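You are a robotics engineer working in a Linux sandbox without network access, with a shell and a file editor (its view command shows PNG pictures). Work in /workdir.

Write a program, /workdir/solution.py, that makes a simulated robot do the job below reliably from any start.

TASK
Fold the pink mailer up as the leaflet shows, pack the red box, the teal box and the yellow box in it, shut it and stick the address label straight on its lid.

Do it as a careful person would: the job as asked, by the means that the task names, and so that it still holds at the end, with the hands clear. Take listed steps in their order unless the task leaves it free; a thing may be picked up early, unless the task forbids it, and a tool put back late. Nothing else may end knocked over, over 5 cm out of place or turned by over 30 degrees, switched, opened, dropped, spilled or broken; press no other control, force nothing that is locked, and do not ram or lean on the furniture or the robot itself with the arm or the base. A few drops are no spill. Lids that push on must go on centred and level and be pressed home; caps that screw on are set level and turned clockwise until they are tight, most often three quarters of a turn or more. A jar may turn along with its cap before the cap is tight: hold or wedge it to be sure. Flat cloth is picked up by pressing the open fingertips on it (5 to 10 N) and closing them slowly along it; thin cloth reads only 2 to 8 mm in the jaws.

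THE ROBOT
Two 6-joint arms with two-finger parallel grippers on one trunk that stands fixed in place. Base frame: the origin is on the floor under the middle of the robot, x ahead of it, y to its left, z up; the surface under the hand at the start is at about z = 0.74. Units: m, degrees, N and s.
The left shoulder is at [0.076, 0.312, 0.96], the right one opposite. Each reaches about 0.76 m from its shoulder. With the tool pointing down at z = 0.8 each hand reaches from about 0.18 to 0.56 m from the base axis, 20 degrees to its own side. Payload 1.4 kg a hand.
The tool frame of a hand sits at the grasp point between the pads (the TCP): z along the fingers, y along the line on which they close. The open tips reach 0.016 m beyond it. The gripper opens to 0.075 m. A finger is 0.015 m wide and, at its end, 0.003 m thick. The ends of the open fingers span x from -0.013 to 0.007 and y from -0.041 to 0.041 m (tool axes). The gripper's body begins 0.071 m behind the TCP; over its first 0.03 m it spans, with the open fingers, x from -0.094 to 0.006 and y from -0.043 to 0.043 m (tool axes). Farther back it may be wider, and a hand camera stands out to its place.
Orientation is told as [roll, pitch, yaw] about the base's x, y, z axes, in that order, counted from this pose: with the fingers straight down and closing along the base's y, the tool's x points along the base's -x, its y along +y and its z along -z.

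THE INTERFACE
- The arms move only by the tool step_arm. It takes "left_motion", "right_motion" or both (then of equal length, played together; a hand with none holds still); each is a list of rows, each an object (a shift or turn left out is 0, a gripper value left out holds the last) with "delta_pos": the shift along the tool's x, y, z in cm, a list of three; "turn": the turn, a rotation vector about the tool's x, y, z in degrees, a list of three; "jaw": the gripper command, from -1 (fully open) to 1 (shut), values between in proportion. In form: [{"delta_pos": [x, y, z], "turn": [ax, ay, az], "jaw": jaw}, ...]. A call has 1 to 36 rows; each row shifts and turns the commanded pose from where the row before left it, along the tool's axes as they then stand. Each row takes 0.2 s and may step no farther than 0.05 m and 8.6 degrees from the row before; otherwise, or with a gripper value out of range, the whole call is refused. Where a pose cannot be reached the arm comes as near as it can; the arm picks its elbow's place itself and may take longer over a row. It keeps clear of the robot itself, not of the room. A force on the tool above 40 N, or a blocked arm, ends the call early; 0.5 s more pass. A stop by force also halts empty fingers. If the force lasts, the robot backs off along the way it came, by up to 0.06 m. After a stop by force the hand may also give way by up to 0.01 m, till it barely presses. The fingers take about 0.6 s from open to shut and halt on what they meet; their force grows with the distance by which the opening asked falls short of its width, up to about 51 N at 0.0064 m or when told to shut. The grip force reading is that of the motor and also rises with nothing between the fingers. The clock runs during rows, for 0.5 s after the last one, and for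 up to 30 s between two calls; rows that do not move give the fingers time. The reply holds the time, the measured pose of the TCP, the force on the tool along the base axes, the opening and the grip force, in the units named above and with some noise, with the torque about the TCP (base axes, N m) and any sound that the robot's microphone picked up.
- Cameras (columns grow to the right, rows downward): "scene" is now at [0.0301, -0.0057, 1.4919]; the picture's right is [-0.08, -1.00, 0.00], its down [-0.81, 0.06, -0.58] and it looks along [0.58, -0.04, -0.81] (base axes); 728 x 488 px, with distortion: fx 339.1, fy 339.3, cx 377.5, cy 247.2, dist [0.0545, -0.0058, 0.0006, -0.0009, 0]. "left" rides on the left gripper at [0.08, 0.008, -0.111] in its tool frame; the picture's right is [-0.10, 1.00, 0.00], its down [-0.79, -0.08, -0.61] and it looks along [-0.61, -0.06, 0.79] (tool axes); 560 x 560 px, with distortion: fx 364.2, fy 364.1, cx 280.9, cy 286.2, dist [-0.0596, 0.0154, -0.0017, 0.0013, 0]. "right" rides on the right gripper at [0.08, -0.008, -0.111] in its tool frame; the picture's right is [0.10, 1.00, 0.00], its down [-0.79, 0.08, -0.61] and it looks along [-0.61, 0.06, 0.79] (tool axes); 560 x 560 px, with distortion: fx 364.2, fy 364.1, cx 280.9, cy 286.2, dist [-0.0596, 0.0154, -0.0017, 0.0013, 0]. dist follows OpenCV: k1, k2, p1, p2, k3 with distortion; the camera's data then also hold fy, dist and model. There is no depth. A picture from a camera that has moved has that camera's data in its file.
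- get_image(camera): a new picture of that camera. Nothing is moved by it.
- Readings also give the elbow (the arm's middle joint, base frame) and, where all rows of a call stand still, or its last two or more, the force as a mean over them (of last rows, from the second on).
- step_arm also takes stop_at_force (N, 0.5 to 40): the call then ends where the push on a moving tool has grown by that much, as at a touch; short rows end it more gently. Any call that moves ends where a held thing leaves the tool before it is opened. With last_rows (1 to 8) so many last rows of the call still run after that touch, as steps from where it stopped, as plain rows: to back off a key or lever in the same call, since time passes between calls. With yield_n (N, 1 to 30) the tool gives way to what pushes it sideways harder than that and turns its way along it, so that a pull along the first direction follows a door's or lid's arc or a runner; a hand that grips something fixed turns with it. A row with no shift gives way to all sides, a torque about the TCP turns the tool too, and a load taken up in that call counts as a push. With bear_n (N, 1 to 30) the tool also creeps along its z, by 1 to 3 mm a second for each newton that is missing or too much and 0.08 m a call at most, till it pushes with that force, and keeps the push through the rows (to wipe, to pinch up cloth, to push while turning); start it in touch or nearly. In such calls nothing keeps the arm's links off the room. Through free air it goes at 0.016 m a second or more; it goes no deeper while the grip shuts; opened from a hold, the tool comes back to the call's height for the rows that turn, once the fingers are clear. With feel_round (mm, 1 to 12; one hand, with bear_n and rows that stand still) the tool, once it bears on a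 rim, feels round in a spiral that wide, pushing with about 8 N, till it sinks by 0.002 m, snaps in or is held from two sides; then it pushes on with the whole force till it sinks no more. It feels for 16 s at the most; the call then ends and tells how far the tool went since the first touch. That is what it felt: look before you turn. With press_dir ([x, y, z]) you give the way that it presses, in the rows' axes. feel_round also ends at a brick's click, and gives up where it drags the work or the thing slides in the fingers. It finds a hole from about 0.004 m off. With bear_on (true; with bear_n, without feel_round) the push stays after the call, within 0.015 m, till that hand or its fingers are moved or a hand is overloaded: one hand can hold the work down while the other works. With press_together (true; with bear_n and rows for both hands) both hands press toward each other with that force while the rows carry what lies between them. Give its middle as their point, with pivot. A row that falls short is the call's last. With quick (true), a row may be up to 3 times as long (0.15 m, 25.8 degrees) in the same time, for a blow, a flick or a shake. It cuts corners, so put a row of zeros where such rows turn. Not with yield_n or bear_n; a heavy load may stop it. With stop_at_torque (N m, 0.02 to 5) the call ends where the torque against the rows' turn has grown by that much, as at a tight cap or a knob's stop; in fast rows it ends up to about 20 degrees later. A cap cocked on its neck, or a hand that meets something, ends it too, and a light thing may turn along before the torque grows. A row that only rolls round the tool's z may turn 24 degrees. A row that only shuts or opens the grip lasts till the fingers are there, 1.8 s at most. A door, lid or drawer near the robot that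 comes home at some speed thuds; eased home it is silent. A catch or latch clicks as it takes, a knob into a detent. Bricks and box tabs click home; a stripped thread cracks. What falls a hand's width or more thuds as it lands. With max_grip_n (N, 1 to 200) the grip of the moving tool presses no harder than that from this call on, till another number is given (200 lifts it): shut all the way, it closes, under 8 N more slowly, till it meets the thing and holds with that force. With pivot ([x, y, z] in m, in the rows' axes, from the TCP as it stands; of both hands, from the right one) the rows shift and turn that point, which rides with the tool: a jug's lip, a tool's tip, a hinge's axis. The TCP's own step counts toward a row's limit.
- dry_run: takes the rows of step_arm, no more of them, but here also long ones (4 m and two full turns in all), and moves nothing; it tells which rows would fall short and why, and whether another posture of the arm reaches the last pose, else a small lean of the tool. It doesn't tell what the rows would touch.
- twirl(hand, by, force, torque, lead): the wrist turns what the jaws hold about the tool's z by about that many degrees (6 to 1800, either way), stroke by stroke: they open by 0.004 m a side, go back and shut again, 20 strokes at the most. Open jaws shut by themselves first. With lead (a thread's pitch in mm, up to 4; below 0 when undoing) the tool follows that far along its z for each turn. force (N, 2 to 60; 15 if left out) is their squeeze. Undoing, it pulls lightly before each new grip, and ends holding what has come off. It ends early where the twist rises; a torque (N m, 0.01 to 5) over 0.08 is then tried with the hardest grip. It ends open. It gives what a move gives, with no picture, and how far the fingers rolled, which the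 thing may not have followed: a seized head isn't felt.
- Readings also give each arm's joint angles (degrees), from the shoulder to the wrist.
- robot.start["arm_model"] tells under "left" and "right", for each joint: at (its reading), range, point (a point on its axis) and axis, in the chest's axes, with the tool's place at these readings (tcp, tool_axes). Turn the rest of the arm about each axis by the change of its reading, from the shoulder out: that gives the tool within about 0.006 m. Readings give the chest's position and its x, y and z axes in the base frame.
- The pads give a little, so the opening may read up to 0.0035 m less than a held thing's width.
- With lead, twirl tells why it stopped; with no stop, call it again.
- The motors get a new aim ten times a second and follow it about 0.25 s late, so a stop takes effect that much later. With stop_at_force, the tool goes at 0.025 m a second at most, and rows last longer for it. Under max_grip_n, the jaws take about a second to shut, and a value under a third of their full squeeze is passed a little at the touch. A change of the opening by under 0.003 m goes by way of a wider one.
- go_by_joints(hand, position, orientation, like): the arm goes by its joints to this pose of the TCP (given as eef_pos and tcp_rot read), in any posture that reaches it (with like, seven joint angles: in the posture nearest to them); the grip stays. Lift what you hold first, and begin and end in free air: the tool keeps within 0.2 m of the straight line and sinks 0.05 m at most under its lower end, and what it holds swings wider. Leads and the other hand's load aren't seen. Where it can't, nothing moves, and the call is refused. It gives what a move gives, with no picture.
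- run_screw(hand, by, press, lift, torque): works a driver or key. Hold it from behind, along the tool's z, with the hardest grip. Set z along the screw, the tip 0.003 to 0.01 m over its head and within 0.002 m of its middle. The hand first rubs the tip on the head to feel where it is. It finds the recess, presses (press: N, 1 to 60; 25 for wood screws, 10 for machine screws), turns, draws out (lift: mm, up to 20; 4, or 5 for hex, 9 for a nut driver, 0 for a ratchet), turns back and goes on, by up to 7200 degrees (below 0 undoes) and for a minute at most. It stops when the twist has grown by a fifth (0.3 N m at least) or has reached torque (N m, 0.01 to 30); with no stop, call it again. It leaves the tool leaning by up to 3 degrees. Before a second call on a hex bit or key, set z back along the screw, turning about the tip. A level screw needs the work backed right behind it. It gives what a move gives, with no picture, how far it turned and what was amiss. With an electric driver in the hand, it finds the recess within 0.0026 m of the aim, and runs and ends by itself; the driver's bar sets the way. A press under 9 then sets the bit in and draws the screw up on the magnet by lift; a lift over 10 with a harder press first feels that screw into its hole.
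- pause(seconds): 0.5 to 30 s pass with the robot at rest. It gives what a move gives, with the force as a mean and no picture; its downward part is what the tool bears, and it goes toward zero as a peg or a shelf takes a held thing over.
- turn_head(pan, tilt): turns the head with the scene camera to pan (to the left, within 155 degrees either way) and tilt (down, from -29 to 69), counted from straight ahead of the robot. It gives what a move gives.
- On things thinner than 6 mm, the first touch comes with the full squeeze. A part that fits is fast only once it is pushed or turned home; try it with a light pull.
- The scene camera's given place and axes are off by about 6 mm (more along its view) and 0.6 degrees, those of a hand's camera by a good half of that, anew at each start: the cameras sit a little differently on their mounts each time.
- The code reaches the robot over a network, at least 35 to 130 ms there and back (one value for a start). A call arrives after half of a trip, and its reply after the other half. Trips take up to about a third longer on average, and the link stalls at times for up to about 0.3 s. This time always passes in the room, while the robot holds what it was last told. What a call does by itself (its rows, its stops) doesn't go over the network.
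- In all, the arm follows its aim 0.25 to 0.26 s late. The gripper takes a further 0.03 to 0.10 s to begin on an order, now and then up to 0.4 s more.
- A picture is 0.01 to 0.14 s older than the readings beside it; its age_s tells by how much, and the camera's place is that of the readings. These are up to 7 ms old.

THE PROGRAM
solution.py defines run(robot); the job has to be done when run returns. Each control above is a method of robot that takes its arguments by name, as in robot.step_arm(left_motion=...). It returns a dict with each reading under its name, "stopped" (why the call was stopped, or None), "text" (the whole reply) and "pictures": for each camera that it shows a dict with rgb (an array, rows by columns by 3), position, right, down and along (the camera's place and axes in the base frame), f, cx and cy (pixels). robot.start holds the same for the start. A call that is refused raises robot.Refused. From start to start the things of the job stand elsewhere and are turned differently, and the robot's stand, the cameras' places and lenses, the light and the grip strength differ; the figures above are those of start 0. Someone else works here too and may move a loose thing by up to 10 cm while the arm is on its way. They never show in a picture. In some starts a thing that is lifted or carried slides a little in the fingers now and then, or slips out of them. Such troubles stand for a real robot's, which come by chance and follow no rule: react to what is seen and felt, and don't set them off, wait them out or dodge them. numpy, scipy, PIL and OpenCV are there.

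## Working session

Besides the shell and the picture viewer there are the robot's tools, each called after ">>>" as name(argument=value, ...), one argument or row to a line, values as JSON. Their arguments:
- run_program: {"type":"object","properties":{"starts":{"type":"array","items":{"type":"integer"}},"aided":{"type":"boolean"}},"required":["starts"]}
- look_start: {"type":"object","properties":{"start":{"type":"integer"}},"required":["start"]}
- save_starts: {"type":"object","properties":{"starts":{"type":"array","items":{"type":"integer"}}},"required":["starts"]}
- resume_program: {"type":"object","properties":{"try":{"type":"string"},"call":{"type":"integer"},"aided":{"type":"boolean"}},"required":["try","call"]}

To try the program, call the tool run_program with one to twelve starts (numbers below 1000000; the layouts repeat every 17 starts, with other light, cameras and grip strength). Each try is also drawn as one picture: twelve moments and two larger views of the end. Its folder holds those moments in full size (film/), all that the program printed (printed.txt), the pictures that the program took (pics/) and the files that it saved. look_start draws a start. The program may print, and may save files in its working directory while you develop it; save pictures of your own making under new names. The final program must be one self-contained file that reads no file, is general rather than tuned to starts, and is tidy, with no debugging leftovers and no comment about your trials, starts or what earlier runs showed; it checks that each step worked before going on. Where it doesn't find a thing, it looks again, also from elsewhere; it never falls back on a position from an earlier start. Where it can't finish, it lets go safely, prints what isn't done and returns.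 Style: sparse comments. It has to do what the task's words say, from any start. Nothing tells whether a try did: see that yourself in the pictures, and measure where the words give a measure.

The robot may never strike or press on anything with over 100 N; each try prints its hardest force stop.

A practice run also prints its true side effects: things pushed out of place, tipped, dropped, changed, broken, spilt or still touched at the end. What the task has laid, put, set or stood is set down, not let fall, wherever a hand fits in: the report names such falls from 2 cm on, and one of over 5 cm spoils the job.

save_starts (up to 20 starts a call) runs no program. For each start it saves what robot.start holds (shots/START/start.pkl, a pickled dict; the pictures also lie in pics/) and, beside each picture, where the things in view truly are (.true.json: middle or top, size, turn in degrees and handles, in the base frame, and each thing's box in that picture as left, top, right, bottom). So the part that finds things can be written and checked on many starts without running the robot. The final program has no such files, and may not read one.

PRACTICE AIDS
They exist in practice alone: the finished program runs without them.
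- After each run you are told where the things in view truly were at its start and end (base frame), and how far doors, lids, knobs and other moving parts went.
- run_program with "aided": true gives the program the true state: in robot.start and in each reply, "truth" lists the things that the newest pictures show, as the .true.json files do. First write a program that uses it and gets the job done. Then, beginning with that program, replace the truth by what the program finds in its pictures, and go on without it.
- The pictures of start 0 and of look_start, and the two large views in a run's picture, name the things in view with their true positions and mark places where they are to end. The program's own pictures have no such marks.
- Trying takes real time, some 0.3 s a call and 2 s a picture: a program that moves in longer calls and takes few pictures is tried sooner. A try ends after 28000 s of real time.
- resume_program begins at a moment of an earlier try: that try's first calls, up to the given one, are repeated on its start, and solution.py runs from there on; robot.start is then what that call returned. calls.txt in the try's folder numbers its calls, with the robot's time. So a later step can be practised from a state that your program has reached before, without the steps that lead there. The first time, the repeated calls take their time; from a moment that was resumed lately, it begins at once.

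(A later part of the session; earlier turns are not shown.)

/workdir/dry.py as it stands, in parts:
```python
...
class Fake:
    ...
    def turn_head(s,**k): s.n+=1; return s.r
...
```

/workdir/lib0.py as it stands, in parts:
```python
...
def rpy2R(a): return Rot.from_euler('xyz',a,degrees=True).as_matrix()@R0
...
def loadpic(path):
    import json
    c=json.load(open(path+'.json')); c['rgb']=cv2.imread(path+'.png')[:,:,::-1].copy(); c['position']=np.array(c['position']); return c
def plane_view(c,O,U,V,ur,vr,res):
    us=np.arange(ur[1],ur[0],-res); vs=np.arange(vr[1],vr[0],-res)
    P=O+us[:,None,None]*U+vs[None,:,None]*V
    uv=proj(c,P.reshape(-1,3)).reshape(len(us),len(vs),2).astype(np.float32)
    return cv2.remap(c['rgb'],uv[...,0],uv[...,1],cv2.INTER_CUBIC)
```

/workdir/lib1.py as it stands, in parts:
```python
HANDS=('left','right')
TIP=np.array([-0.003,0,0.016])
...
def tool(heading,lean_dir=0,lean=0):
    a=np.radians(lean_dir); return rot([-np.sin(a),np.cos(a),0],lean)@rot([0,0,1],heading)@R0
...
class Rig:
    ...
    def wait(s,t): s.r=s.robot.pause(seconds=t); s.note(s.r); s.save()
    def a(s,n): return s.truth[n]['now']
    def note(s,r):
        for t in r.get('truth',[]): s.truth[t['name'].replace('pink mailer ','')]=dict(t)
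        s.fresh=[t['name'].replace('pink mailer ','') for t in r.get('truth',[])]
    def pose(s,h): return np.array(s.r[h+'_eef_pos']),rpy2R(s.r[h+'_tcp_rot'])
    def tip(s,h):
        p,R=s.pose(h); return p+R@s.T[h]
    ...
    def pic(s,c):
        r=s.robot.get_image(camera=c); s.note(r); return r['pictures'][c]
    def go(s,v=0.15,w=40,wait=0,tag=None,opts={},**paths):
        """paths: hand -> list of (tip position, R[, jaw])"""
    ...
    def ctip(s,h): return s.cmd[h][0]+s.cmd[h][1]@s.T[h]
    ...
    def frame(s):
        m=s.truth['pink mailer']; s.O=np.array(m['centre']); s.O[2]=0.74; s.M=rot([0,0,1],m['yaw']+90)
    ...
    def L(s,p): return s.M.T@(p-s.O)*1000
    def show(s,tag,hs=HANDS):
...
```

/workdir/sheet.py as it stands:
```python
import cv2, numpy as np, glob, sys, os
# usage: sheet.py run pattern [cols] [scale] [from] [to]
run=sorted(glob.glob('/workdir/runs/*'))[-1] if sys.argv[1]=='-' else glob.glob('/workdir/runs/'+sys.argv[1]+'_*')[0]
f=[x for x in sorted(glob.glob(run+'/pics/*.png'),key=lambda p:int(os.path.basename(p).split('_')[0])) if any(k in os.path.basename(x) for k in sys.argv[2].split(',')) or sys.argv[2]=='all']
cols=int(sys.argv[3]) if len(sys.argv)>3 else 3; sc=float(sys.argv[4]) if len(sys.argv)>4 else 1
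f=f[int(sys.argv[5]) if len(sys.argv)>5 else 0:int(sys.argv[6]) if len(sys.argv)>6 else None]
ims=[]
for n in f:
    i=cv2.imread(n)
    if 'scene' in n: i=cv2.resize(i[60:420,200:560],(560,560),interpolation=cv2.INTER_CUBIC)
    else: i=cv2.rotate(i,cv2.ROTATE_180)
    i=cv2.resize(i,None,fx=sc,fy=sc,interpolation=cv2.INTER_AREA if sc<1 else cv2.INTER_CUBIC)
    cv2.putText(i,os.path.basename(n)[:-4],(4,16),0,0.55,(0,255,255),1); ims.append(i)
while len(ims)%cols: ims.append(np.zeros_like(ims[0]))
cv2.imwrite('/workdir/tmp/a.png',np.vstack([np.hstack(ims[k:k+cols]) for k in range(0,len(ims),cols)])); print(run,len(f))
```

>>> resume_program(
  try="018_start4",
  call=57,
  aided=true,
)

```text
start 4: the program ran to its end; ended at 163 s after 15 calls; force stops 0; side effects: gift mailer is still touched; picture: runs/019_start4/film.png
truly, at the start (base frame, m): pink mailer middle [0.356, -0.003, 0.741], turned -76.0 degrees; red box middle [0.379, 0.272, 0.76], turned 87.0 degrees; pink mailer inside top [0.36, -0.002, 0.742], turned -76.0 degrees; teal box middle [0.463, 0.267, 0.761], turned 87.0 degrees; yellow box middle [0.548, 0.262, 0.76], turned 87.0 degrees; address label middle [0.398, -0.38, 0.815], turned -82.0 degrees; pink mailer front wall middle [0.272, -0.023, 0.741], turned to -0.0 degrees (shut 90.0, open 0.0); pink mailer right front ear middle [0.301, -0.133, 0.741], turned to -0.0 degrees (shut 90.0, open 0.0); pink mailer right outer wall middle [0.386, -0.121, 0.741], turned to 0.0 degrees (shut 90.0, open 0.0); pink mailer right wall top middle [0.394, -0.154, 0.741], turned to -0.0 degrees (shut 90.0, open 0.0); pink mailer left front ear middle [0.246, 0.087, 0.741], turned to -0.0 degrees (shut 90.0, open 0.0);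 pink mailer right inner wall middle [0.401, -0.185, 0.741], turned to -0.0 degrees (shut 90.0, open 0.0); pink mailer left outer wall middle [0.327, 0.116, 0.741], turned to 0.1 degrees (shut 90.0, open 0.0); pink mailer back wall middle [0.441, 0.018, 0.741], turned to 0.1 degrees (shut 90.0, open 0.0); pink mailer right back ear middle [0.466, -0.092, 0.741], turned to 0.0 degrees (shut 90.0, open 0.0); pink mailer left wall top middle [0.319, 0.148, 0.741], turned to -0.1 degrees (shut 90.0, open 0.0)
truly, at the end (base frame, m): pink mailer middle [0.397, -0.006, 0.741], turned -67.0 degrees; red box middle [0.376, 0.269, 0.76], turned 87.0 degrees; pink mailer inside top [0.401, -0.004, 0.742], turned -67.0 degrees; teal box middle [0.461, 0.265, 0.761], turned 87.0 degrees; yellow box middle [0.546, 0.261, 0.76], turned 87.0 degrees; pink mailer left back ear middle [0.431, 0.132, 0.741], turned to 0.2 degrees (shut 90.0, open 0.0); pink mailer left outer wall middle [0.349, 0.106, 0.741], turned to 0.0 degrees (shut 90.0, open 0.0); pink mailer back wall middle [0.478, 0.028, 0.741], turned to 0.0 degrees (shut 90.0, open 0.0); pink mailer right front ear middle [0.375, -0.132, 0.771], turned to -39.8 degrees (shut 90.0, open 0.0); pink mailer front wall middle [0.347, -0.027, 0.772], turned to 92.0 degrees (shut 90.0, open 0.0); pink mailer left wall top middle [0.336, 0.137, 0.741], turned to -0.0 degrees (shut 90.0, open 0.0); pink mailer left front ear middle [0.29, 0.065, 0.771], turned to -39.8 degrees (shut 90.0, open 0.0); pink mailer left inner wall middle [0.323, 0.167, 0.741], turned to -0.0 degrees (shut 90.0, open 0.0); pink mailer left lid wing middle [0.516, 0.16, 0.741], turned to -0.0 degrees (shut 90.0, open 0.0); pink mailer lid middle [0.556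, 0.062, 0.741], turned to -0.0 degrees (shut 90.0, open 0.0); pink mailer right outer wall middle [0.445, -0.118, 0.741], turned to 0.0 degrees (shut 90.0, open 0.0)
truly, parts that move: pink mailer front wall turns from 90 (shut) to 0 (open) degrees: -0 at the start, -0 to 165.1 on the way, 92 at the end; pink mailer right front ear turns from 90 (shut) to 0 (open) degrees: -0 at the start, -78.4 to 0.4 on the way, -39.8 at the end; pink mailer right outer wall turns from 90 (shut) to 0 (open) degrees: 0 at the start, 0 to 0.2 on the way, 0 at the end; pink mailer right wall top turns from 90 (shut) to 0 (open) degrees: -0 at the start, -0.1 to -0 on the way, -0.1 at the end; pink mailer left front ear turns from 90 (shut) to 0 (open) degrees: -0 at the start, -78.4 to 0.3 on the way, -39.8 at the end; pink mailer right inner wall turns from 90 (shut) to 0 (open) degrees: -0 at the start, -0 to -0 on the way, -0 at the end; pink mailer left outer wall turns from 90 (shut) to 0 (open) degrees: 0.1 at the start, 0 to 0.1 on the way, 0 at the end; pink mailer back wall turns from 90 (shut) to 0 (open) degrees: 0.1 at the start, 0 to 0.1 on the way, 0 at the end
resumed 103.5 103.6
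in   r c[-50 -55 40] m[-47.1 -55.3 47.2] e[-1 -1 0] F[0.2 0.3 0.5] | M[0 -1 1] -68/0 FW62
back  r c[-100 -55 -10] m[-94. -58.4 3.5] e[0 -1 0] F[-0.9 -1.5 6.8] | M[0 -1 1] -68/0 
MIN -0.0 rest 21.5
in   r c[-20 -55 45] m[-45.2 -54.6 43.7] e[0 5 0] F[-3.6 -1. -0.2] | M[2 -3 1] -67/0 FW108
over  r c[ 0 -55 35] m[-22.4 -53.3 34.5] e[0 4 0] F[-4. -0.6 1.3] | M[2 -3 1] -67/0 FW138 LFE-2 RFE-2
over  r c[ 5 -55 20] m[-18.8 -53.3 29.8] e[0 4 0] F[-5.6 -0.1 4.6] | M[2 -3 1] -67/0 FW145 LFE-13 RFE-13
over  r c[ 0 -55 5] m[-16. -53.2 24.5] e[0 3 0] F[-4.8 -0.1 10. ] | M[2 -3 1] -67/0 FW152 LFE-29 RFE-29
over  r c[-5 -55 -10] m[-12.5 -53. 15. ] e[1 2 0] F[-3.7 -2. 12.3] | M[2 -3 1] -67/0 FW163 LFE-72 RFE-72
over  r c[-5 -55 -25] m[-11.9 -53. 12.6] e[1 2 0] F[-10.3 -2.2 21.4] | M[2 -3 1] -67/0 FW165 LFE-77 RFE-77
MAX 165.1 rest 92.0
92.0
```

```bash
cd /workdir; python3 - <<'EOF'
from lib0 import *
ims=[]
for k in range(17):
    c=loadpic(f'shots/{k}/pics/000_scene')
    v=plane_view(c,np.array([0,0,0.74]),np.array([1.,0,0]),np.array([0,1.,0]),(0.1,0.9),(-0.75,0.65),0.0035)[:,:,::-1].copy()
    for x in (0.2,0.4,0.6): cv2.line(v,(0,int((0.9-x)/0.0035)),(400,int((0.9-x)/0.0035)),(0,255,255),1)
    cv2.line(v,(int(0.65/0.0035),0),(int(0.65/0.0035),300),(0,255,255),1)
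    cv2.putText(v,str(k),(4,16),0,0.6,(0,255,0),2); ims.append(v)
ims.append(ims[0]*0);ims.append(ims[0]*0);ims.append(ims[0]*0)
cv2.imwrite('tmp/a.png',np.vstack([np.hstack(ims[i:i+4]) for i in range(0,20,4)]))
EOF
```

```text
(no output)
```

View /workdir/tmp/a.png

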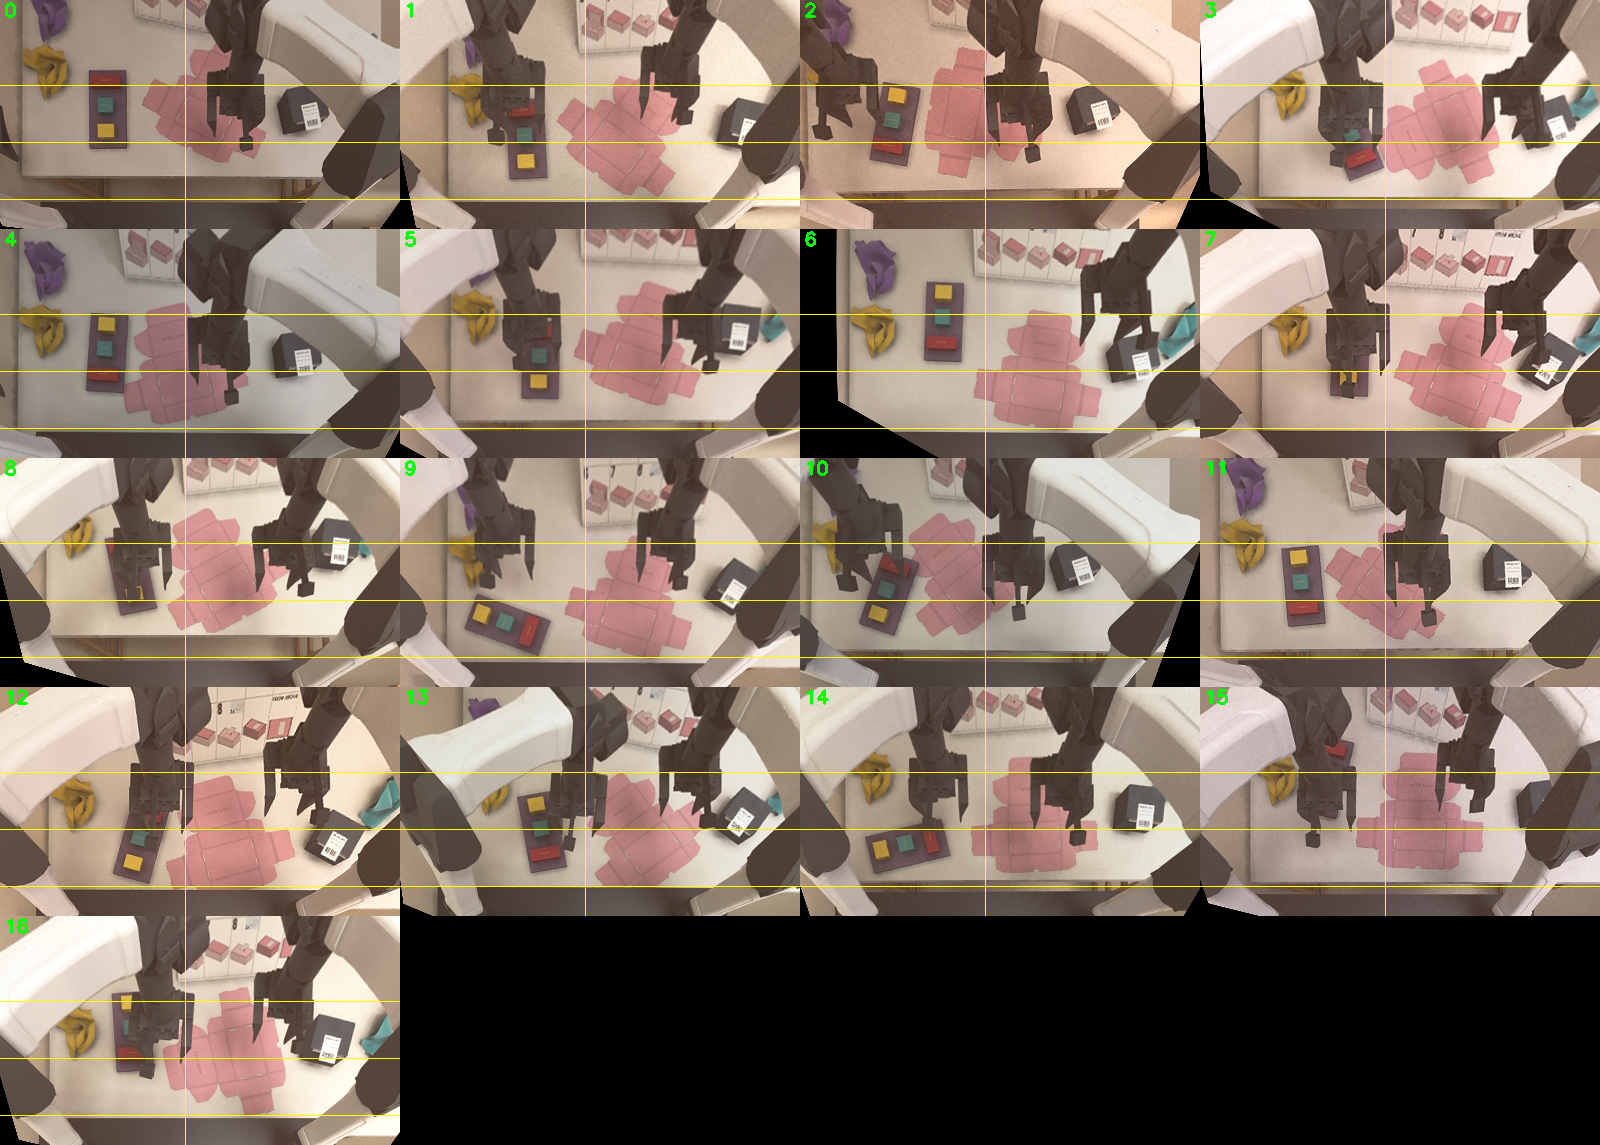

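```bash
cd /workdir; cat > lib2.py <<'EOF'
BASE={'left':np.array([0.06,0.3]),'right':np.array([0.06,-0.3])}
Z=np.array([0,0,1.])
HALF=[(-117.5,0),(-117.5,88.5),(-115.5,113),(-100,138.5),(-57,138.5),(-57,152.8),(-53,157.5),(-51,218.5),(51,218.5),(53,157.5),(57,152.8),(57,138.5),(100,138.5),(115.5,113),(165,136),(203,136),(222,82.7),(265,78),(283.5,60),(283.5,0)]
OUTLINE=np.array(HALF+[(u,-v) for u,v in HALF[::-1]])/1000
def R2(a): a=np.radians(a); return np.array([[np.cos(a),-np.sin(a)],[np.sin(a),np.cos(a)]])
def wrap(a): return (a+180)%360-180
def reach_tool(h,p,heading=0):
    d=BASE[h]-p[:2]; r=np.linalg.norm(d)
    return tool(heading,np.degrees(np.arctan2(d[1],d[0])),np.interp(r,[0.44,0.52,0.59,0.65],[0,15,30,45]))
def settle(g,tol=0.002,n=2,axes=np.eye(3),**goals):
    for i in range(n):
        e={h:axes@(p-g.tip(h)) for h,p in goals.items()}
        if max(np.linalg.norm(x) for x in e.values())<tol: break
        g.go(**{h:(g.ctip(h)+e[h],None) for h in e},v=0.06)
def slide_path(p0,p1,shape,n=24):
    mid=lambda a:(lambda q:(q.max(0)+q.min(0))/2)(shape@R2(a).T)
    da=wrap(p1[2]-p0[2]); c0,c1=p0[:2]+mid(p0[2]),p1[:2]+mid(p1[2])
    return np.array([[*(c0+(c1-c0)*t-mid(p0[2]+da*t)),p0[2]+da*t] for t in np.linspace(0,1,n+1)])
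def spots():
    out=[(u,v) for u in (-35,0,35) for v in (-190,-125,-60,0,60,125,190)]
    flat=[(u,v) for u in (-88,88) for v in (-60,0,60)]+[(u,v) for u in (145,200) for v in (-55,0,55)]+[(185,110),(185,-110),(255,-50),(255,0),(255,50)]
    return np.array(out+flat)/1000
def drag(g,path,S):
    P=np.array([S@R2(a).T+[x,y] for x,y,a in path])
    r={h:np.linalg.norm(P-BASE[h],axis=2) for h in HANDS}
    ok={h:(r[h]<0.56)&(r[h]>0.22)&(P[...,0]>g.xmin) for h in HANDS}
    d=P[:,:,None]-P[:,None]
    good=np.cumprod(ok['left'][:,:,None]&ok['right'][:,None]&(d[...,1]>0.16)&(np.linalg.norm(d,axis=3)>0.2),axis=0)
    far=(good*(np.maximum(r['left']-0.44,0)[:,:,None]+np.maximum(r['right']-0.44,0)[:,None])).max(0)
    score=good.sum(0)-far*20+np.minimum(np.linalg.norm(d[0],axis=2),0.3)*5
    i,j=np.unravel_index(score.argmax(),score.shape); n=good[:,i,j].sum()
    print('drag',S[i],S[j],n,len(path),far[i,j])
    Q={'left':P[:n,i],'right':P[:n,j]}; at=lambda p,z:np.array([*p[:2],0.74+z])
    for h in HANDS: g.T[h]=TIP
    g.go(**{h:[(at(g.ctip(h),max(0.07,g.ctip(h)[2]-0.74)),None,1),(at(Q[h][0],0.07),reach_tool(h,Q[h][0])),(at(Q[h][0],0.015),None)] for h in HANDS},v=0.2)
    e={h:at(Q[h][0],0.015)-g.tip(h) for h in HANDS}
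    g.go(**{h:(at(Q[h][0],-0.008)+e[h],None) for h in HANDS},v=0.06,tag='press')
    m0={h:g.tip(h) for h in HANDS}; c0={h:g.ctip(h) for h in HANDS}
    step=max(1,int(n*0.012/max(np.linalg.norm(np.diff(Q[h],axis=0),axis=1).sum() for h in HANDS)))
    ks=list(range(step,n-1,step))+[n-1]
    g.go(**{h:[(c0[h]+[*(Q[h][k]-Q[h][0]),0],reach_tool(h,Q[h][k])) for k in ks] for h in HANDS},v=0.15,tag='dragged')
    settle(g,axes=np.diag([1,1,0]),tol=0.004,**{h:m0[h]+[*(Q[h][-1]-Q[h][0]),0] for h in HANDS}); g.show('settled')
    g.go(**{h:[(at(g.tip(h),g.ctip(h)[2]-0.74),None),(at(g.tip(h),0.02),None),(at(g.tip(h),0.07),None)] for h in HANDS},v=0.15,tag='lifted')
def mpose(g):
    m=g.truth['pink mailer']; return np.array([*m['centre'][:2],wrap(m['yaw']+90)])
def place(g,goal,shape=OUTLINE,S=None):
    for i in range(5):
        p=mpose(g); print('pose',p)
        if np.linalg.norm(p[:2]-goal[:2])<0.015 and abs(wrap(p[2]-goal[2]))<6: break
        drag(g,slide_path(p,np.array(goal),shape),spots() if S is None else S)
    g.frame()
def quiet(g): g.robot.turn_head(pan=150,tilt=0)
EOF
sed -i 's/lib1.py body.py/lib1.py lib2.py body.py/' mk
cat > body.py <<'EOF'
def run(robot):
    g=Rig(robot); g.frame(); g.xmin=0.26
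    D=rpy2R([0,0,0])
    g.go(left=([0.3,0.45,0.94],D,1),right=([0.3,-0.45,0.94],D,1),v=0.22)
    robot.turn_head(pan=0,tilt=62)
    g.pic('scene')
    place(g,np.array([0.39,-0.07,-90]))
    g.pic('scene'); g.wait(0.5)
EOF
./mk
```

```text
22:37:40
```

>>> run_program(
  starts=[5],
  aided=true,
)

```text
start 5: the program ran to its end; ended at 36 s after 23 calls; force stops 0; side effects: none; picture: runs/020_start5/film.png
truly, at the start (base frame, m): pink mailer middle [0.427, -0.176, 0.741], turned -110.0 degrees; red box middle [0.524, 0.158, 0.759], turned -91.0 degrees; pink mailer inside top [0.431, -0.178, 0.742], turned -110.0 degrees; teal box middle [0.439, 0.16, 0.76], turned -91.0 degrees; yellow box middle [0.354, 0.161, 0.759], turned -91.0 degrees; address label middle [0.467, -0.48, 0.815], turned -98.0 degrees; pink mailer right front ear middle [0.308, -0.253, 0.741], turned to -0.0 degrees (shut 90.0, open 0.0); pink mailer right outer wall middle [0.385, -0.291, 0.741], turned to -0.0 degrees (shut 90.0, open 0.0); pink mailer front wall middle [0.345, -0.147, 0.741], turned to 0.0 degrees (shut 90.0, open 0.0); pink mailer right wall top middle [0.374, -0.322, 0.741], turned to 0.0 degrees (shut 90.0, open 0.0); purple gift board middle [0.439, 0.16, 0.745], turned -91.0 degrees; pink mailer right inner wall middle [0.362, -0.353, 0.741], turned to 0.0 degrees (shut 90.0, open 0.0); pink mailer left front ear middle [0.385, -0.041, 0.741], turned to -0.0 degrees (shut 90.0, open 0.0); pink mailer right back ear middle [0.468, -0.312, 0.741], turned to 0.0 degrees (shut 90.0, open 0.0); pink mailer back wall middle [0.509, -0.206, 0.741], turned to -0.0 degrees (shut 90.0, open 0.0); pink mailer left inner wall middle [0.491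, 0.0, 0.741], turned to 0.0 degrees (shut 90.0, open 0.0)
truly, at the end (base frame, m): pink mailer middle [0.389, -0.071, 0.741], turned -176.0 degrees; red box middle [0.524, 0.158, 0.759], turned -91.0 degrees; pink mailer inside top [0.389, -0.075, 0.742], turned -176.0 degrees; teal box middle [0.439, 0.16, 0.76], turned -91.0 degrees; yellow box middle [0.354, 0.161, 0.759], turned -91.0 degrees; address label middle [0.467, -0.48, 0.815], turned -98.0 degrees; pink mailer tuck flap middle [0.405, -0.326, 0.741], turned to 0.0 degrees (shut 90.0, open 0.0); pink mailer right front ear middle [0.27, 0.007, 0.741], turned to 0.4 degrees (shut 90.0, open 0.0); pink mailer right outer wall middle [0.267, -0.079, 0.741], turned to -0.0 degrees (shut 90.0, open 0.0); pink mailer right wall top middle [0.234, -0.081, 0.741], turned to 0.1 degrees (shut 90.0, open 0.0); pink mailer lid middle [0.4, -0.244, 0.741], turned to -0.0 degrees (shut 90.0, open 0.0); pink mailer right inner wall middle [0.201, -0.083, 0.741], turned to -0.0 degrees (shut 90.0, open 0.0); pink mailer right lid wing middle [0.294, -0.252, 0.741], turned to 0.4 degrees (shut 90.0, open 0.0); pink mailer front wall middle [0.383, 0.015, 0.741], turned to 0.3 degrees (shut 90.0, open 0.0); pink mailer right back ear middle [0.281, -0.164, 0.741], turned to 0.3 degrees (shut 90.0, open 0.0); pink mailer left lid wing middle [0.506, -0.238, 0.741], turned to 0.1 degrees (shut 90.0, open 0.0)
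truly, parts that move: pink mailer right front ear turns from 90 (shut) to 0 (open) degrees: -0 at the start, -0 to 0.4 on the way, 0.4 at the end; pink mailer right outer wall turns from 90 (shut) to 0 (open) degrees: -0 at the start, -0 to 0.1 on the way, -0 at the end; pink mailer front wall turns from 90 (shut) to 0 (open) degrees: 0 at the start, 0 to 0.3 on the way, 0.3 at the end; pink mailer right wall top turns from 90 (shut) to 0 (open) degrees: 0 at the start, -0.1 to 0.1 on the way, 0.1 at the end; pink mailer right inner wall turns from 90 (shut) to 0 (open) degrees: 0 at the start, 0 to 0 on the way, -0 at the end; pink mailer left front ear turns from 90 (shut) to 0 (open) degrees: -0 at the start, -0 to 0.1 on the way, 0.1 at the end; pink mailer right back ear turns from 90 (shut) to 0 (open) degrees: 0 at the start, 0 to 0.3 on the way, 0.3 at the end; pink mailer back wall turns from 90 (shut) to 0 (open) degrees: -0 at the start, -0 to -0 on the way, -0 at the end
   >> None ['the left forearm leant on something, up to 15 N']
pose [  0.427  -0.176 -20.   ]
drag [-0.088  0.06 ] [ 0.088 -0.06 ] 25 25 0.05461764962819188
   >> None ['the left forearm leant on something, up to 13 N']
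press  l c[-90 63 -18] m[-87.8 59.3 4.4] e[-1 0 0] F[0.1 -0.4 8.4] r c[86 -60 -17] m[89.3 -59.5 0.7] e[1 0 0] F[-2.3 -0.8 7.2] | M[0 0 1] -110/0 
dragged l c[-47 193 -18] m[-39.3 188. 3.7] e[-1 -2 0] F[-0.2 0.2 3.2] r c[-99 -17 -17] m[-56.8 -7.7 2.5] e[1 -8 0] F[6.2 -2.1 12.2] | M[-58 75 1] -158/0 
settled l c[-57 195 -18] m[-39.4 188.9 4.1] e[-2 -3 0] F[3.3 -0.4 7.1] r c[-146 -37 -17] m[-90.1 -4.9 2.4] e[ 6 -11 -1] F[6.3 0.6 11.8] | M[-75 78 1] -166/0 
lifted  l c[-39 189 70] m[-41.9 189.3 60.5] e[-1 1 0] F[0.2 -0.2 -1.1] r c[-90 -5 70] m[-92.1 -10.5 63.1] e[-1 0 0] F[-0.4 0.1 -1.5] | M[-75 78 1] -166/0 
pose [  0.383  -0.077 -76.   ]
drag [-0.035 -0.06 ] [0.255 0.05 ] 25 25 0.0
press  l c[-148 75 -18] m[-144.5 72.9 3.3] e[0 0 0] F[-0.8 0.2 7.5] r c[105 -106 -17] m[109.6 -106.2 1.1] e[-1 -1 0] F[0.1 0.6 6.5] | M[-75 78 1] -166/0 
dragged l c[-142 101 -18] m[-143.6 76.5 2.5] e[-4 0 0] F[-0.7 -2.4 6.1] r c[ 59 -136 -17] m[100.3 -113.9 2.3] e[4 -8 0] F[3.5 2.1 6.5] | M[-75 78 1] -166/0 
settled l c[-141 127 -18] m[-136.6 97.9 2.7] e[-6 0 0] F[1.2 -4.1 7.7] r c[ 16 -160 -17] m[ 64.4 -137.6 1.9] e[ 4 -10 0] F[3.9 3.1 8.1] | M[-72 84 1] -173/0 
lifted  l c[-137 98 70] m[-137.9 98.9 61.9] e[-1 1 0] F[-0.5 0.8 -0.4] r c[ 64 -138 70] m[ 61. -136.1 63.6] e[1 1 0] F[-0.4 1.2 0. ] | M[-72 84 1] -174/0 
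pose [  0.388  -0.072 -84.   ]
drag [-0.035 -0.125] [0.255 0.   ] 25 25 0.0
   >> press ["left hand out of reach, approached as far as the arm can: row 3 (row 3: the arm would meet the robot's body; short by 0.007 m and 0.0 degrees)"]
press  l c[-202 65 -17] m[-200.8 60.1 3.5] e[-1 0 0] F[-1.4 2.8 3.6] r c[ 38 -148 -14] m[ 39.5 -143.2 1. ] e[1 0 0] F[0.5 0.1 6.3] | M[-72 84 1] -174/0 
dragged l c[-202 81 -17] m[-199.8 62.  3.4] e[-3 0 0] F[1.1 -3. 5.2] r c[ 15 -156 -14] m[ 38.6 -142.8 1.5] e[2 -4 0] F[3.3 1.5 8.7] | M[-72 84 1] -174/0 
settled l c[-207 101 -17] m[-199.1 75.  3.1] e[-5 -1 0] F[1.2 -2.7 3.9] r c[-25 -170 -14] m[ 25.4 -148.5 2.4] e[ 4 -10 0] F[3.9 2.8 8.9] | M[-72 86 1] -176/0 
lifted  l c[-199 75 70] m[-201.6 75.3 70.8] e[0 1 0] F[0.1 -0.7 -1.5] r c[ 25 -148 70] m[ 21.7 -147.9 62.7] e[1 1 0] F[-0.4 -0.1 -0.9] | M[-72 86 1] -176/0 
pose [  0.389  -0.071 -86.   ]
```

```bash
cd /workdir; python3 sheet.py 020 scene 2 1.0
```

```text
/workdir/runs/020_start5 3
```

View /workdir/runs/020_start5/film.png

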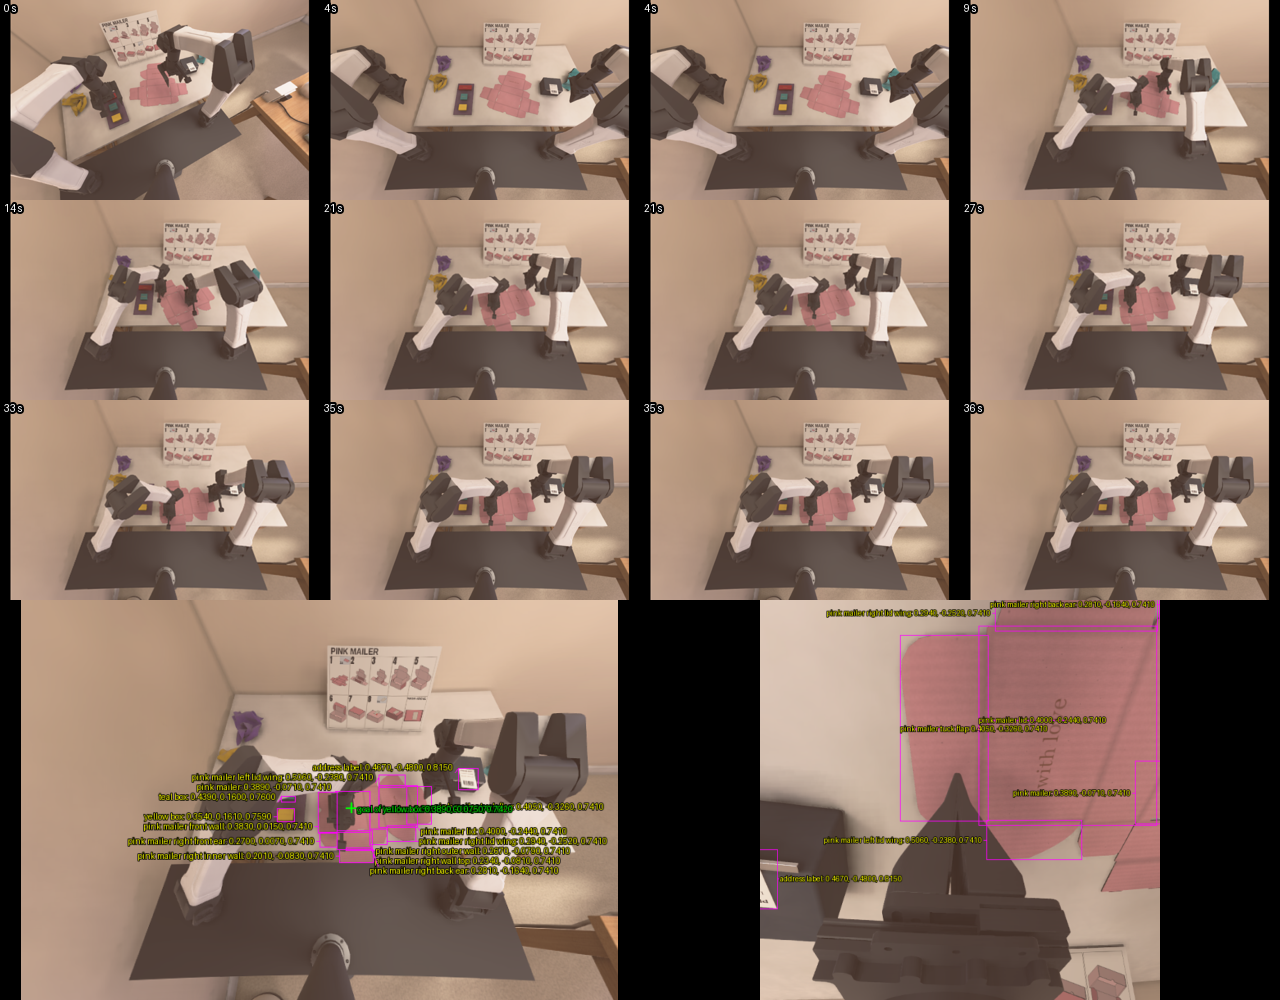

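```bash
cd /workdir; cat >> lib2.py <<'EOF'
def touch(g,h,u,v,R,jaw=1,depth=7,via=60):
    W=g.W
    g.go(**{h:[(W(u,v,via),R,jaw),(W(u,v,25),R)]},v=0.2)
    g.go(**{h:(W(u,v,13),R)},v=0.05)
    e=g.L(g.tip(h))-[u,v,13]
    g.go(**{h:(W(u-e[0],v-e[1],-depth-e[2]),R)},v=0.06)
    return g.L(g.ctip(h)),g.L(g.tip(h))
EOF
cat > body.py <<'EOF'
def run(robot):
    g=Rig(robot); g.pic('scene'); g.frame(); W=g.W; M=g.M
    touch(g,'left',-42,0,M@tool(90,180,18),depth=32); g.show('hold',['left'])
    h='right'; R=lambda l:M@tool(90,0,l)
    c,m=touch(g,h,297,0,R(0),depth=4); g.show('land',[h])
    g.go(right=[(W(275,c[1],m[2]-3),R(0)),(W(255,c[1],m[2]-4),R(3))],v=0.05,tag='push')
    g.go(right=[(W(255,c[1],30),R(3)),(W(250,c[1],60),R(3))],v=0.08,tag='up')
    g.go(right=[(W(238,c[1],95),R(3))],v=0.08,tag='up')
    g.go(right=[(W(215,c[1],125),R(3))],v=0.08,tag='up')
    g.go(right=[(W(190,c[1],145),R(3))],v=0.08,tag='up')
    g.pic('scene'); g.pic('right')
    t=g.L(g.tip(h))
    g.go(right=[(W(300,0,t[2]),R(3))],v=0.08,tag='away')
    g.pic('scene'); g.pic('right')
    quiet(g)
EOF
./mk 020; tail -2 runs/020_start5/calls.txt
```

```text
22:46:29
22 35.0 s get_image
23 36.0 s pause
```

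>>> resume_program(
  try="020_start5",
  call=23,
  aided=true,
)

```text
start 5: the program ran to its end; ended at 55 s after 18 calls; force stops 0; side effects: gift mailer is still touched; picture: runs/021_start5/film.png
truly, at the start (base frame, m): pink mailer middle [0.427, -0.176, 0.741], turned -110.0 degrees; red box middle [0.524, 0.158, 0.759], turned -91.0 degrees; pink mailer inside top [0.431, -0.178, 0.742], turned -110.0 degrees; teal box middle [0.439, 0.16, 0.76], turned -91.0 degrees; yellow box middle [0.354, 0.161, 0.759], turned -91.0 degrees; address label middle [0.467, -0.48, 0.815], turned -98.0 degrees; pink mailer right front ear middle [0.308, -0.253, 0.741], turned to -0.0 degrees (shut 90.0, open 0.0); pink mailer right outer wall middle [0.385, -0.291, 0.741], turned to -0.0 degrees (shut 90.0, open 0.0); pink mailer front wall middle [0.345, -0.147, 0.741], turned to 0.0 degrees (shut 90.0, open 0.0); pink mailer right wall top middle [0.374, -0.322, 0.741], turned to 0.0 degrees (shut 90.0, open 0.0); purple gift board middle [0.439, 0.16, 0.745], turned -91.0 degrees; pink mailer right inner wall middle [0.362, -0.353, 0.741], turned to 0.0 degrees (shut 90.0, open 0.0); pink mailer left front ear middle [0.385, -0.041, 0.741], turned to -0.0 degrees (shut 90.0, open 0.0); pink mailer right back ear middle [0.468, -0.312, 0.741], turned to 0.0 degrees (shut 90.0, open 0.0); pink mailer back wall middle [0.509, -0.206, 0.741], turned to -0.0 degrees (shut 90.0, open 0.0); pink mailer left inner wall middle [0.491, 0.0, 0.741], turned to 0.0 degrees (shut 90.0, open 0.0)
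truly, at the end (base frame, m): pink mailer middle [0.389, -0.072, 0.741], turned -176.0 degrees; red box middle [0.524, 0.158, 0.759], turned -91.0 degrees; pink mailer inside top [0.389, -0.076, 0.742], turned -176.0 degrees; teal box middle [0.439, 0.16, 0.76], turned -91.0 degrees; yellow box middle [0.354, 0.161, 0.759], turned -91.0 degrees; address label middle [0.467, -0.48, 0.815], turned -98.0 degrees; pink mailer front wall middle [0.384, 0.014, 0.741], turned to 0.3 degrees (shut 90.0, open 0.0); pink mailer left front ear middle [0.497, 0.02, 0.741], turned to 0.3 degrees (shut 90.0, open 0.0); pink mailer tuck flap middle [0.405, -0.32, 0.786], turned to 1.0 degrees (shut 90.0, open 0.0); pink mailer left outer wall middle [0.511, -0.065, 0.741], turned to 0.0 degrees (shut 90.0, open 0.0); pink mailer back wall middle [0.395, -0.159, 0.741], turned to -0.0 degrees (shut 90.0, open 0.0); pink mailer left wall top middle [0.544, -0.062, 0.741], turned to -0.0 degrees (shut 90.0, open 0.0); pink mailer right back ear middle [0.282, -0.165, 0.741], turned to 0.3 degrees (shut 90.0, open 0.0); pink mailer left back ear middle [0.507, -0.15, 0.741], turned to 0.3 degrees (shut 90.0, open 0.0); purple gift board middle [0.439, 0.16, 0.745], turned -91.0 degrees; pink mailer lid middle [0.4, -0.242, 0.759], turned to 18.9 degrees (shut 90.0, open 0.0)
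truly, parts that move: pink mailer right front ear turns from 90 (shut) to 0 (open) degrees: -0 at the start, -0 to 0.4 on the way, 0.4 at the end; pink mailer right outer wall turns from 90 (shut) to 0 (open) degrees: -0 at the start, -0 to 0.1 on the way, 0 at the end; pink mailer front wall turns from 90 (shut) to 0 (open) degrees: 0 at the start, 0 to 0.3 on the way, 0.3 at the end; pink mailer right wall top turns from 90 (shut) to 0 (open) degrees: 0 at the start, -0.1 to 0.1 on the way, 0.1 at the end; pink mailer right inner wall turns from 90 (shut) to 0 (open) degrees: 0 at the start, 0 to 0 on the way, -0 at the end; pink mailer left front ear turns from 90 (shut) to 0 (open) degrees: -0 at the start, -0 to 0.3 on the way, 0.3 at the end; pink mailer right back ear turns from 90 (shut) to 0 (open) degrees: 0 at the start, 0 to 0.3 on the way, 0.3 at the end; pink mailer back wall turns from 90 (shut) to 0 (open) degrees: -0 at the start, -0 to 8.1 on the way, -0 at the end
resumed 36.0 36.0
hold  l c[-44 -1 -47] m[-39.2 -0.8 0.4] e[-1 -2 0] F[-8.3 -3.3 15.2] | M[1 0 1] -176/0 
land  r c[299 -5 -10] m[295.1 0.6 -0.4] e[1 0 0] F[-0.4 0.1 7.5] | M[1 0 1] -176/0 
push  r c[255 -5 -4] m[284.4 1.6 0.4] e[1 -5 0] F[6. -1.1 1.1] | M[1 0 1] -176/0 
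up   r c[250 -5 60] m[276.8 1.2 55.8] e[1 -5 1] F[5.3 1.1 -0.1] | M[1 0 1] -176/0 BW5 LID10 TF6
up   r c[238 -5 95] m[263.3 1. 89.9] e[1 -5 1] F[4.1 -0.3 0.2] | M[1 0 1] -176/0 BW8 LID18 TF8
up   r c[215 -5 125] m[234. 1.5 121.2] e[1 -4 0] F[2.2 1.3 1.1] | M[1 0 1] -176/0 BW1 LID43 TF8
up   r c[190 -5 145] m[207.2 1.5 141.5] e[1 -3 0] F[2. 0.1 1.8] | M[1 0 1] -176/0 LID56 TF8
away  r c[300 0 141] m[301.4 -2.3 142.8] e[0 -1 0] F[-1.4 -2.1 -1.2] | M[1 0 1] -176/0 TF1
```

```bash
cd /workdir; cat > body.py <<'EOF'
def run(robot):
    g=Rig(robot); g.pic('scene'); W=g.W; M=g.M
    h='right'; R=lambda l:M@tool(90,0,l); v=-3
    g.go(right=[(W(300,v,35),R(12))],v=0.12)
    for u,z,l in ((258,42,15),(232,88,30),(200,120,35),(145,135,35),(95,122,35),(65,80,35),(40,50,30),(5,40,20),(-15,22,15),(-18,8,15)):
        g.go(right=[(W(u,v,z),R(l))],v=0.1,tag='arc')
        if u in (200,65,5): g.pic('scene')
    g.pic('scene'); g.pic('right'); g.pic('left')
    g.go(right=[(W(10,v,40),R(20)),(W(70,v,50),R(35)),(W(150,v,80),R(35))],v=0.1,tag='back')
    g.pic('scene'); g.pic('right')
EOF
./mk 021; tail -2 runs/021_start5/calls.txt; python3 - <<'EOF'
s=open('/workdir/lib1.py').read()
s=s.replace("""        s.fresh=[t['name'].replace('pink mailer ','') for t in r.get('truth',[])]""","""        s.fresh=[t['name'].replace('pink mailer ','') for t in r.get('truth',[])]""")
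EOF
```

```text
22:52:45
40 52.3 s get_image
41 55.1 s turn_head
```

>>> resume_program(
  try="021_start5",
  call=40,
  aided=true,
)

```text
start 5: the program ran to its end; ended at 68 s after 21 calls; force stops 0; side effects: gift mailer is still touched; picture: runs/022_start5/film.png
truly, at the start (base frame, m): pink mailer middle [0.427, -0.176, 0.741], turned -110.0 degrees; red box middle [0.524, 0.158, 0.759], turned -91.0 degrees; pink mailer inside top [0.431, -0.178, 0.742], turned -110.0 degrees; teal box middle [0.439, 0.16, 0.76], turned -91.0 degrees; yellow box middle [0.354, 0.161, 0.759], turned -91.0 degrees; address label middle [0.467, -0.48, 0.815], turned -98.0 degrees; pink mailer right front ear middle [0.308, -0.253, 0.741], turned to -0.0 degrees (shut 90.0, open 0.0); pink mailer right outer wall middle [0.385, -0.291, 0.741], turned to -0.0 degrees (shut 90.0, open 0.0); pink mailer front wall middle [0.345, -0.147, 0.741], turned to 0.0 degrees (shut 90.0, open 0.0); pink mailer right wall top middle [0.374, -0.322, 0.741], turned to 0.0 degrees (shut 90.0, open 0.0); purple gift board middle [0.439, 0.16, 0.745], turned -91.0 degrees; pink mailer right inner wall middle [0.362, -0.353, 0.741], turned to 0.0 degrees (shut 90.0, open 0.0); pink mailer left front ear middle [0.385, -0.041, 0.741], turned to -0.0 degrees (shut 90.0, open 0.0); pink mailer right back ear middle [0.468, -0.312, 0.741], turned to 0.0 degrees (shut 90.0, open 0.0); pink mailer back wall middle [0.509, -0.206, 0.741], turned to -0.0 degrees (shut 90.0, open 0.0); pink mailer left inner wall middle [0.491, 0.0, 0.741], turned to 0.0 degrees (shut 90.0, open 0.0)
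truly, at the end (base frame, m): pink mailer middle [0.39, -0.076, 0.741], turned -177.0 degrees; red box middle [0.524, 0.158, 0.759], turned -91.0 degrees; pink mailer inside top [0.39, -0.08, 0.742], turned -177.0 degrees; teal box middle [0.439, 0.16, 0.76], turned -91.0 degrees; yellow box middle [0.354, 0.161, 0.759], turned -91.0 degrees; address label middle [0.467, -0.48, 0.815], turned -98.0 degrees; pink mailer front wall middle [0.384, 0.011, 0.741], turned to 0.6 degrees (shut 90.0, open 0.0); pink mailer lid middle [0.396, -0.183, 0.81], turned to 85.3 degrees (shut 90.0, open 0.0); pink mailer tuck flap middle [0.396, -0.181, 0.891], turned to -20.6 degrees (shut 90.0, open 0.0); pink mailer back wall middle [0.395, -0.162, 0.748], turned to 13.5 degrees (shut 90.0, open 0.0); pink mailer right lid wing middle [0.29, -0.19, 0.811], turned to -1.2 degrees (shut 90.0, open 0.0); pink mailer right front ear middle [0.271, 0.003, 0.742], turned to 0.6 degrees (shut 90.0, open 0.0); pink mailer left lid wing middle [0.502, -0.177, 0.811], turned to -1.2 degrees (shut 90.0, open 0.0); pink mailer left front ear middle [0.497, 0.016, 0.741], turned to 0.4 degrees (shut 90.0, open 0.0); pink mailer right outer wall middle [0.268, -0.083, 0.741], turned to 0.3 degrees (shut 90.0, open 0.0); pink mailer left outer wall middle [0.511, -0.068, 0.741], turned to 0.4 degrees (shut 90.0, open 0.0)
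truly, parts that move: pink mailer right front ear turns from 90 (shut) to 0 (open) degrees: -0 at the start, -0 to 0.6 on the way, 0.6 at the end; pink mailer right outer wall turns from 90 (shut) to 0 (open) degrees: -0 at the start, -0 to 0.3 on the way, 0.3 at the end; pink mailer front wall turns from 90 (shut) to 0 (open) degrees: 0 at the start, 0 to 0.6 on the way, 0.6 at the end; pink mailer right wall top turns from 90 (shut) to 0 (open) degrees: 0 at the start, 0 to 0.1 on the way, 0.1 at the end; pink mailer right inner wall turns from 90 (shut) to 0 (open) degrees: 0 at the start, 0 to 0 on the way, -0 at the end; pink mailer left front ear turns from 90 (shut) to 0 (open) degrees: -0 at the start, -0 to 0.4 on the way, 0.4 at the end; pink mailer right back ear turns from 90 (shut) to 0 (open) degrees: 0 at the start, 0 to 0.3 on the way, 0.3 at the end; pink mailer back wall turns from 90 (shut) to 0 (open) degrees: -0 at the start, -0 to 45 on the way, 13.5 at the end
resumed 52.1 52.3
arc  r c[258 -3 42] m[273.2 -5.3 39.9] e[-1 -2 0] F[5.2 0.9 1.2] | M[1 0 1] -176/0 LID20 TF1
arc  r c[232 -3 88] m[239.9 -6. 82.5] e[-1 -2 0] F[1.2 -1.5 0.5] | M[1 0 1] -176/0 LID39 TF2
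arc  r c[200 -3 120] m[204.6 -5.5 110.1] e[-1 -1 1] F[1.2 0.6 -0.7] | M[1 0 1] -176/0 BW7 LID46 TF3
arc  r c[145 -3 135] m[150. -2.6 129.4] e[0 -1 0] F[0.8 1.5 0.9] | M[1 0 1] -176/0 BW12 LID63 TF3
arc  r c[95 -3 122] m[101.1 -3.3 117. ] e[0 -1 0] F[-0.1 2.6 -0.2] | M[1 0 1] -176/0 BW11 LID88 TF2
arc  r c[65 -3 80] m[68.9 -1.1 86.3] e[1 -1 0] F[0.1 -0.3 1.4] | M[1 0 1] -176/0 BW2 LID118 TF1
arc  r c[40 -3 50] m[39. -0.5 57.3] e[1 1 0] F[0.6 -0.6 1.6] | M[2 0 1] -176/0 BW3 LID142 TF1
arc  r c[5 -3 40] m[13.9 -1.2 45.2] e[1 -1 0] F[3. -1.3 2.4] | M[2 0 1] -176/0 BW20 LLW-2 LID146 RLW-2 TF-1
arc  r c[-15 -3 22] m[1.4 -1.3 34.8] e[0 -2 0] F[5.1 -1.1 6.2] | M[2 0 1] -176/0 BW26 LLW-10 LID151 RLW-10 TF-24
arc  r c[-18 -3 8] m[-7.5 -1.4 17.9] e[0 -2 0] F[3.1 -0.1 3.6] | M[2 0 1] -176/0 BW45 LLW-12 LID149 RLW-12 TF-58
back  r c[150 -3 80] m[145.7 -5.6 72.9] e[-1 0 0] F[0.5 -0.2 -0.8] | M[5 1 1] -177/0 BW14 FW1 LLW-1 LID85 RFE1 RLW-1 TF-21
```

```bash
cd /workdir; cat > body.py <<'EOF'
def run(robot):
    g=Rig(robot); g.pic('scene'); W=g.W; M=g.M
    h='right'; R=lambda l:M@tool(90,0,l); v=-3
    g.go(right=[(W(200,v,105),R(35)),(W(250,v,70),R(35)),(W(250,v,15),R(32))],v=0.12,tag='down')
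    g.pic('scene')
    for u,z,l in ((200,5,42),(150,3,48),(115,3,48),(92,6,48),(80,25,45),(60,42,40),(35,48,35),(5,40,25),(-15,22,18),(-18,8,15)):
        g.go(right=[(W(u,v,z),R(l))],v=0.1,tag='arc')
        if u in (150,80,5): g.pic('scene')
    g.pic('scene'); g.pic('right'); g.pic('left')
    g.go(right=[(W(10,v,40),R(20)),(W(70,v,50),R(35)),(W(150,v,80),R(35))],v=0.1,tag='back')
    g.pic('scene'); g.pic('right')
EOF
./mk 022; sed -n 41,50p runs/022_start5/calls.txt
```

```text
22:54:58
41 52.3 s get_image
42 53.9 s step_arm
43 55.0 s step_arm
44 56.2 s step_arm
45 57.4 s step_arm
46 57.4 s get_image
47 58.6 s step_arm
48 59.7 s step_arm
49 60.9 s step_arm
50 61.0 s get_image
```

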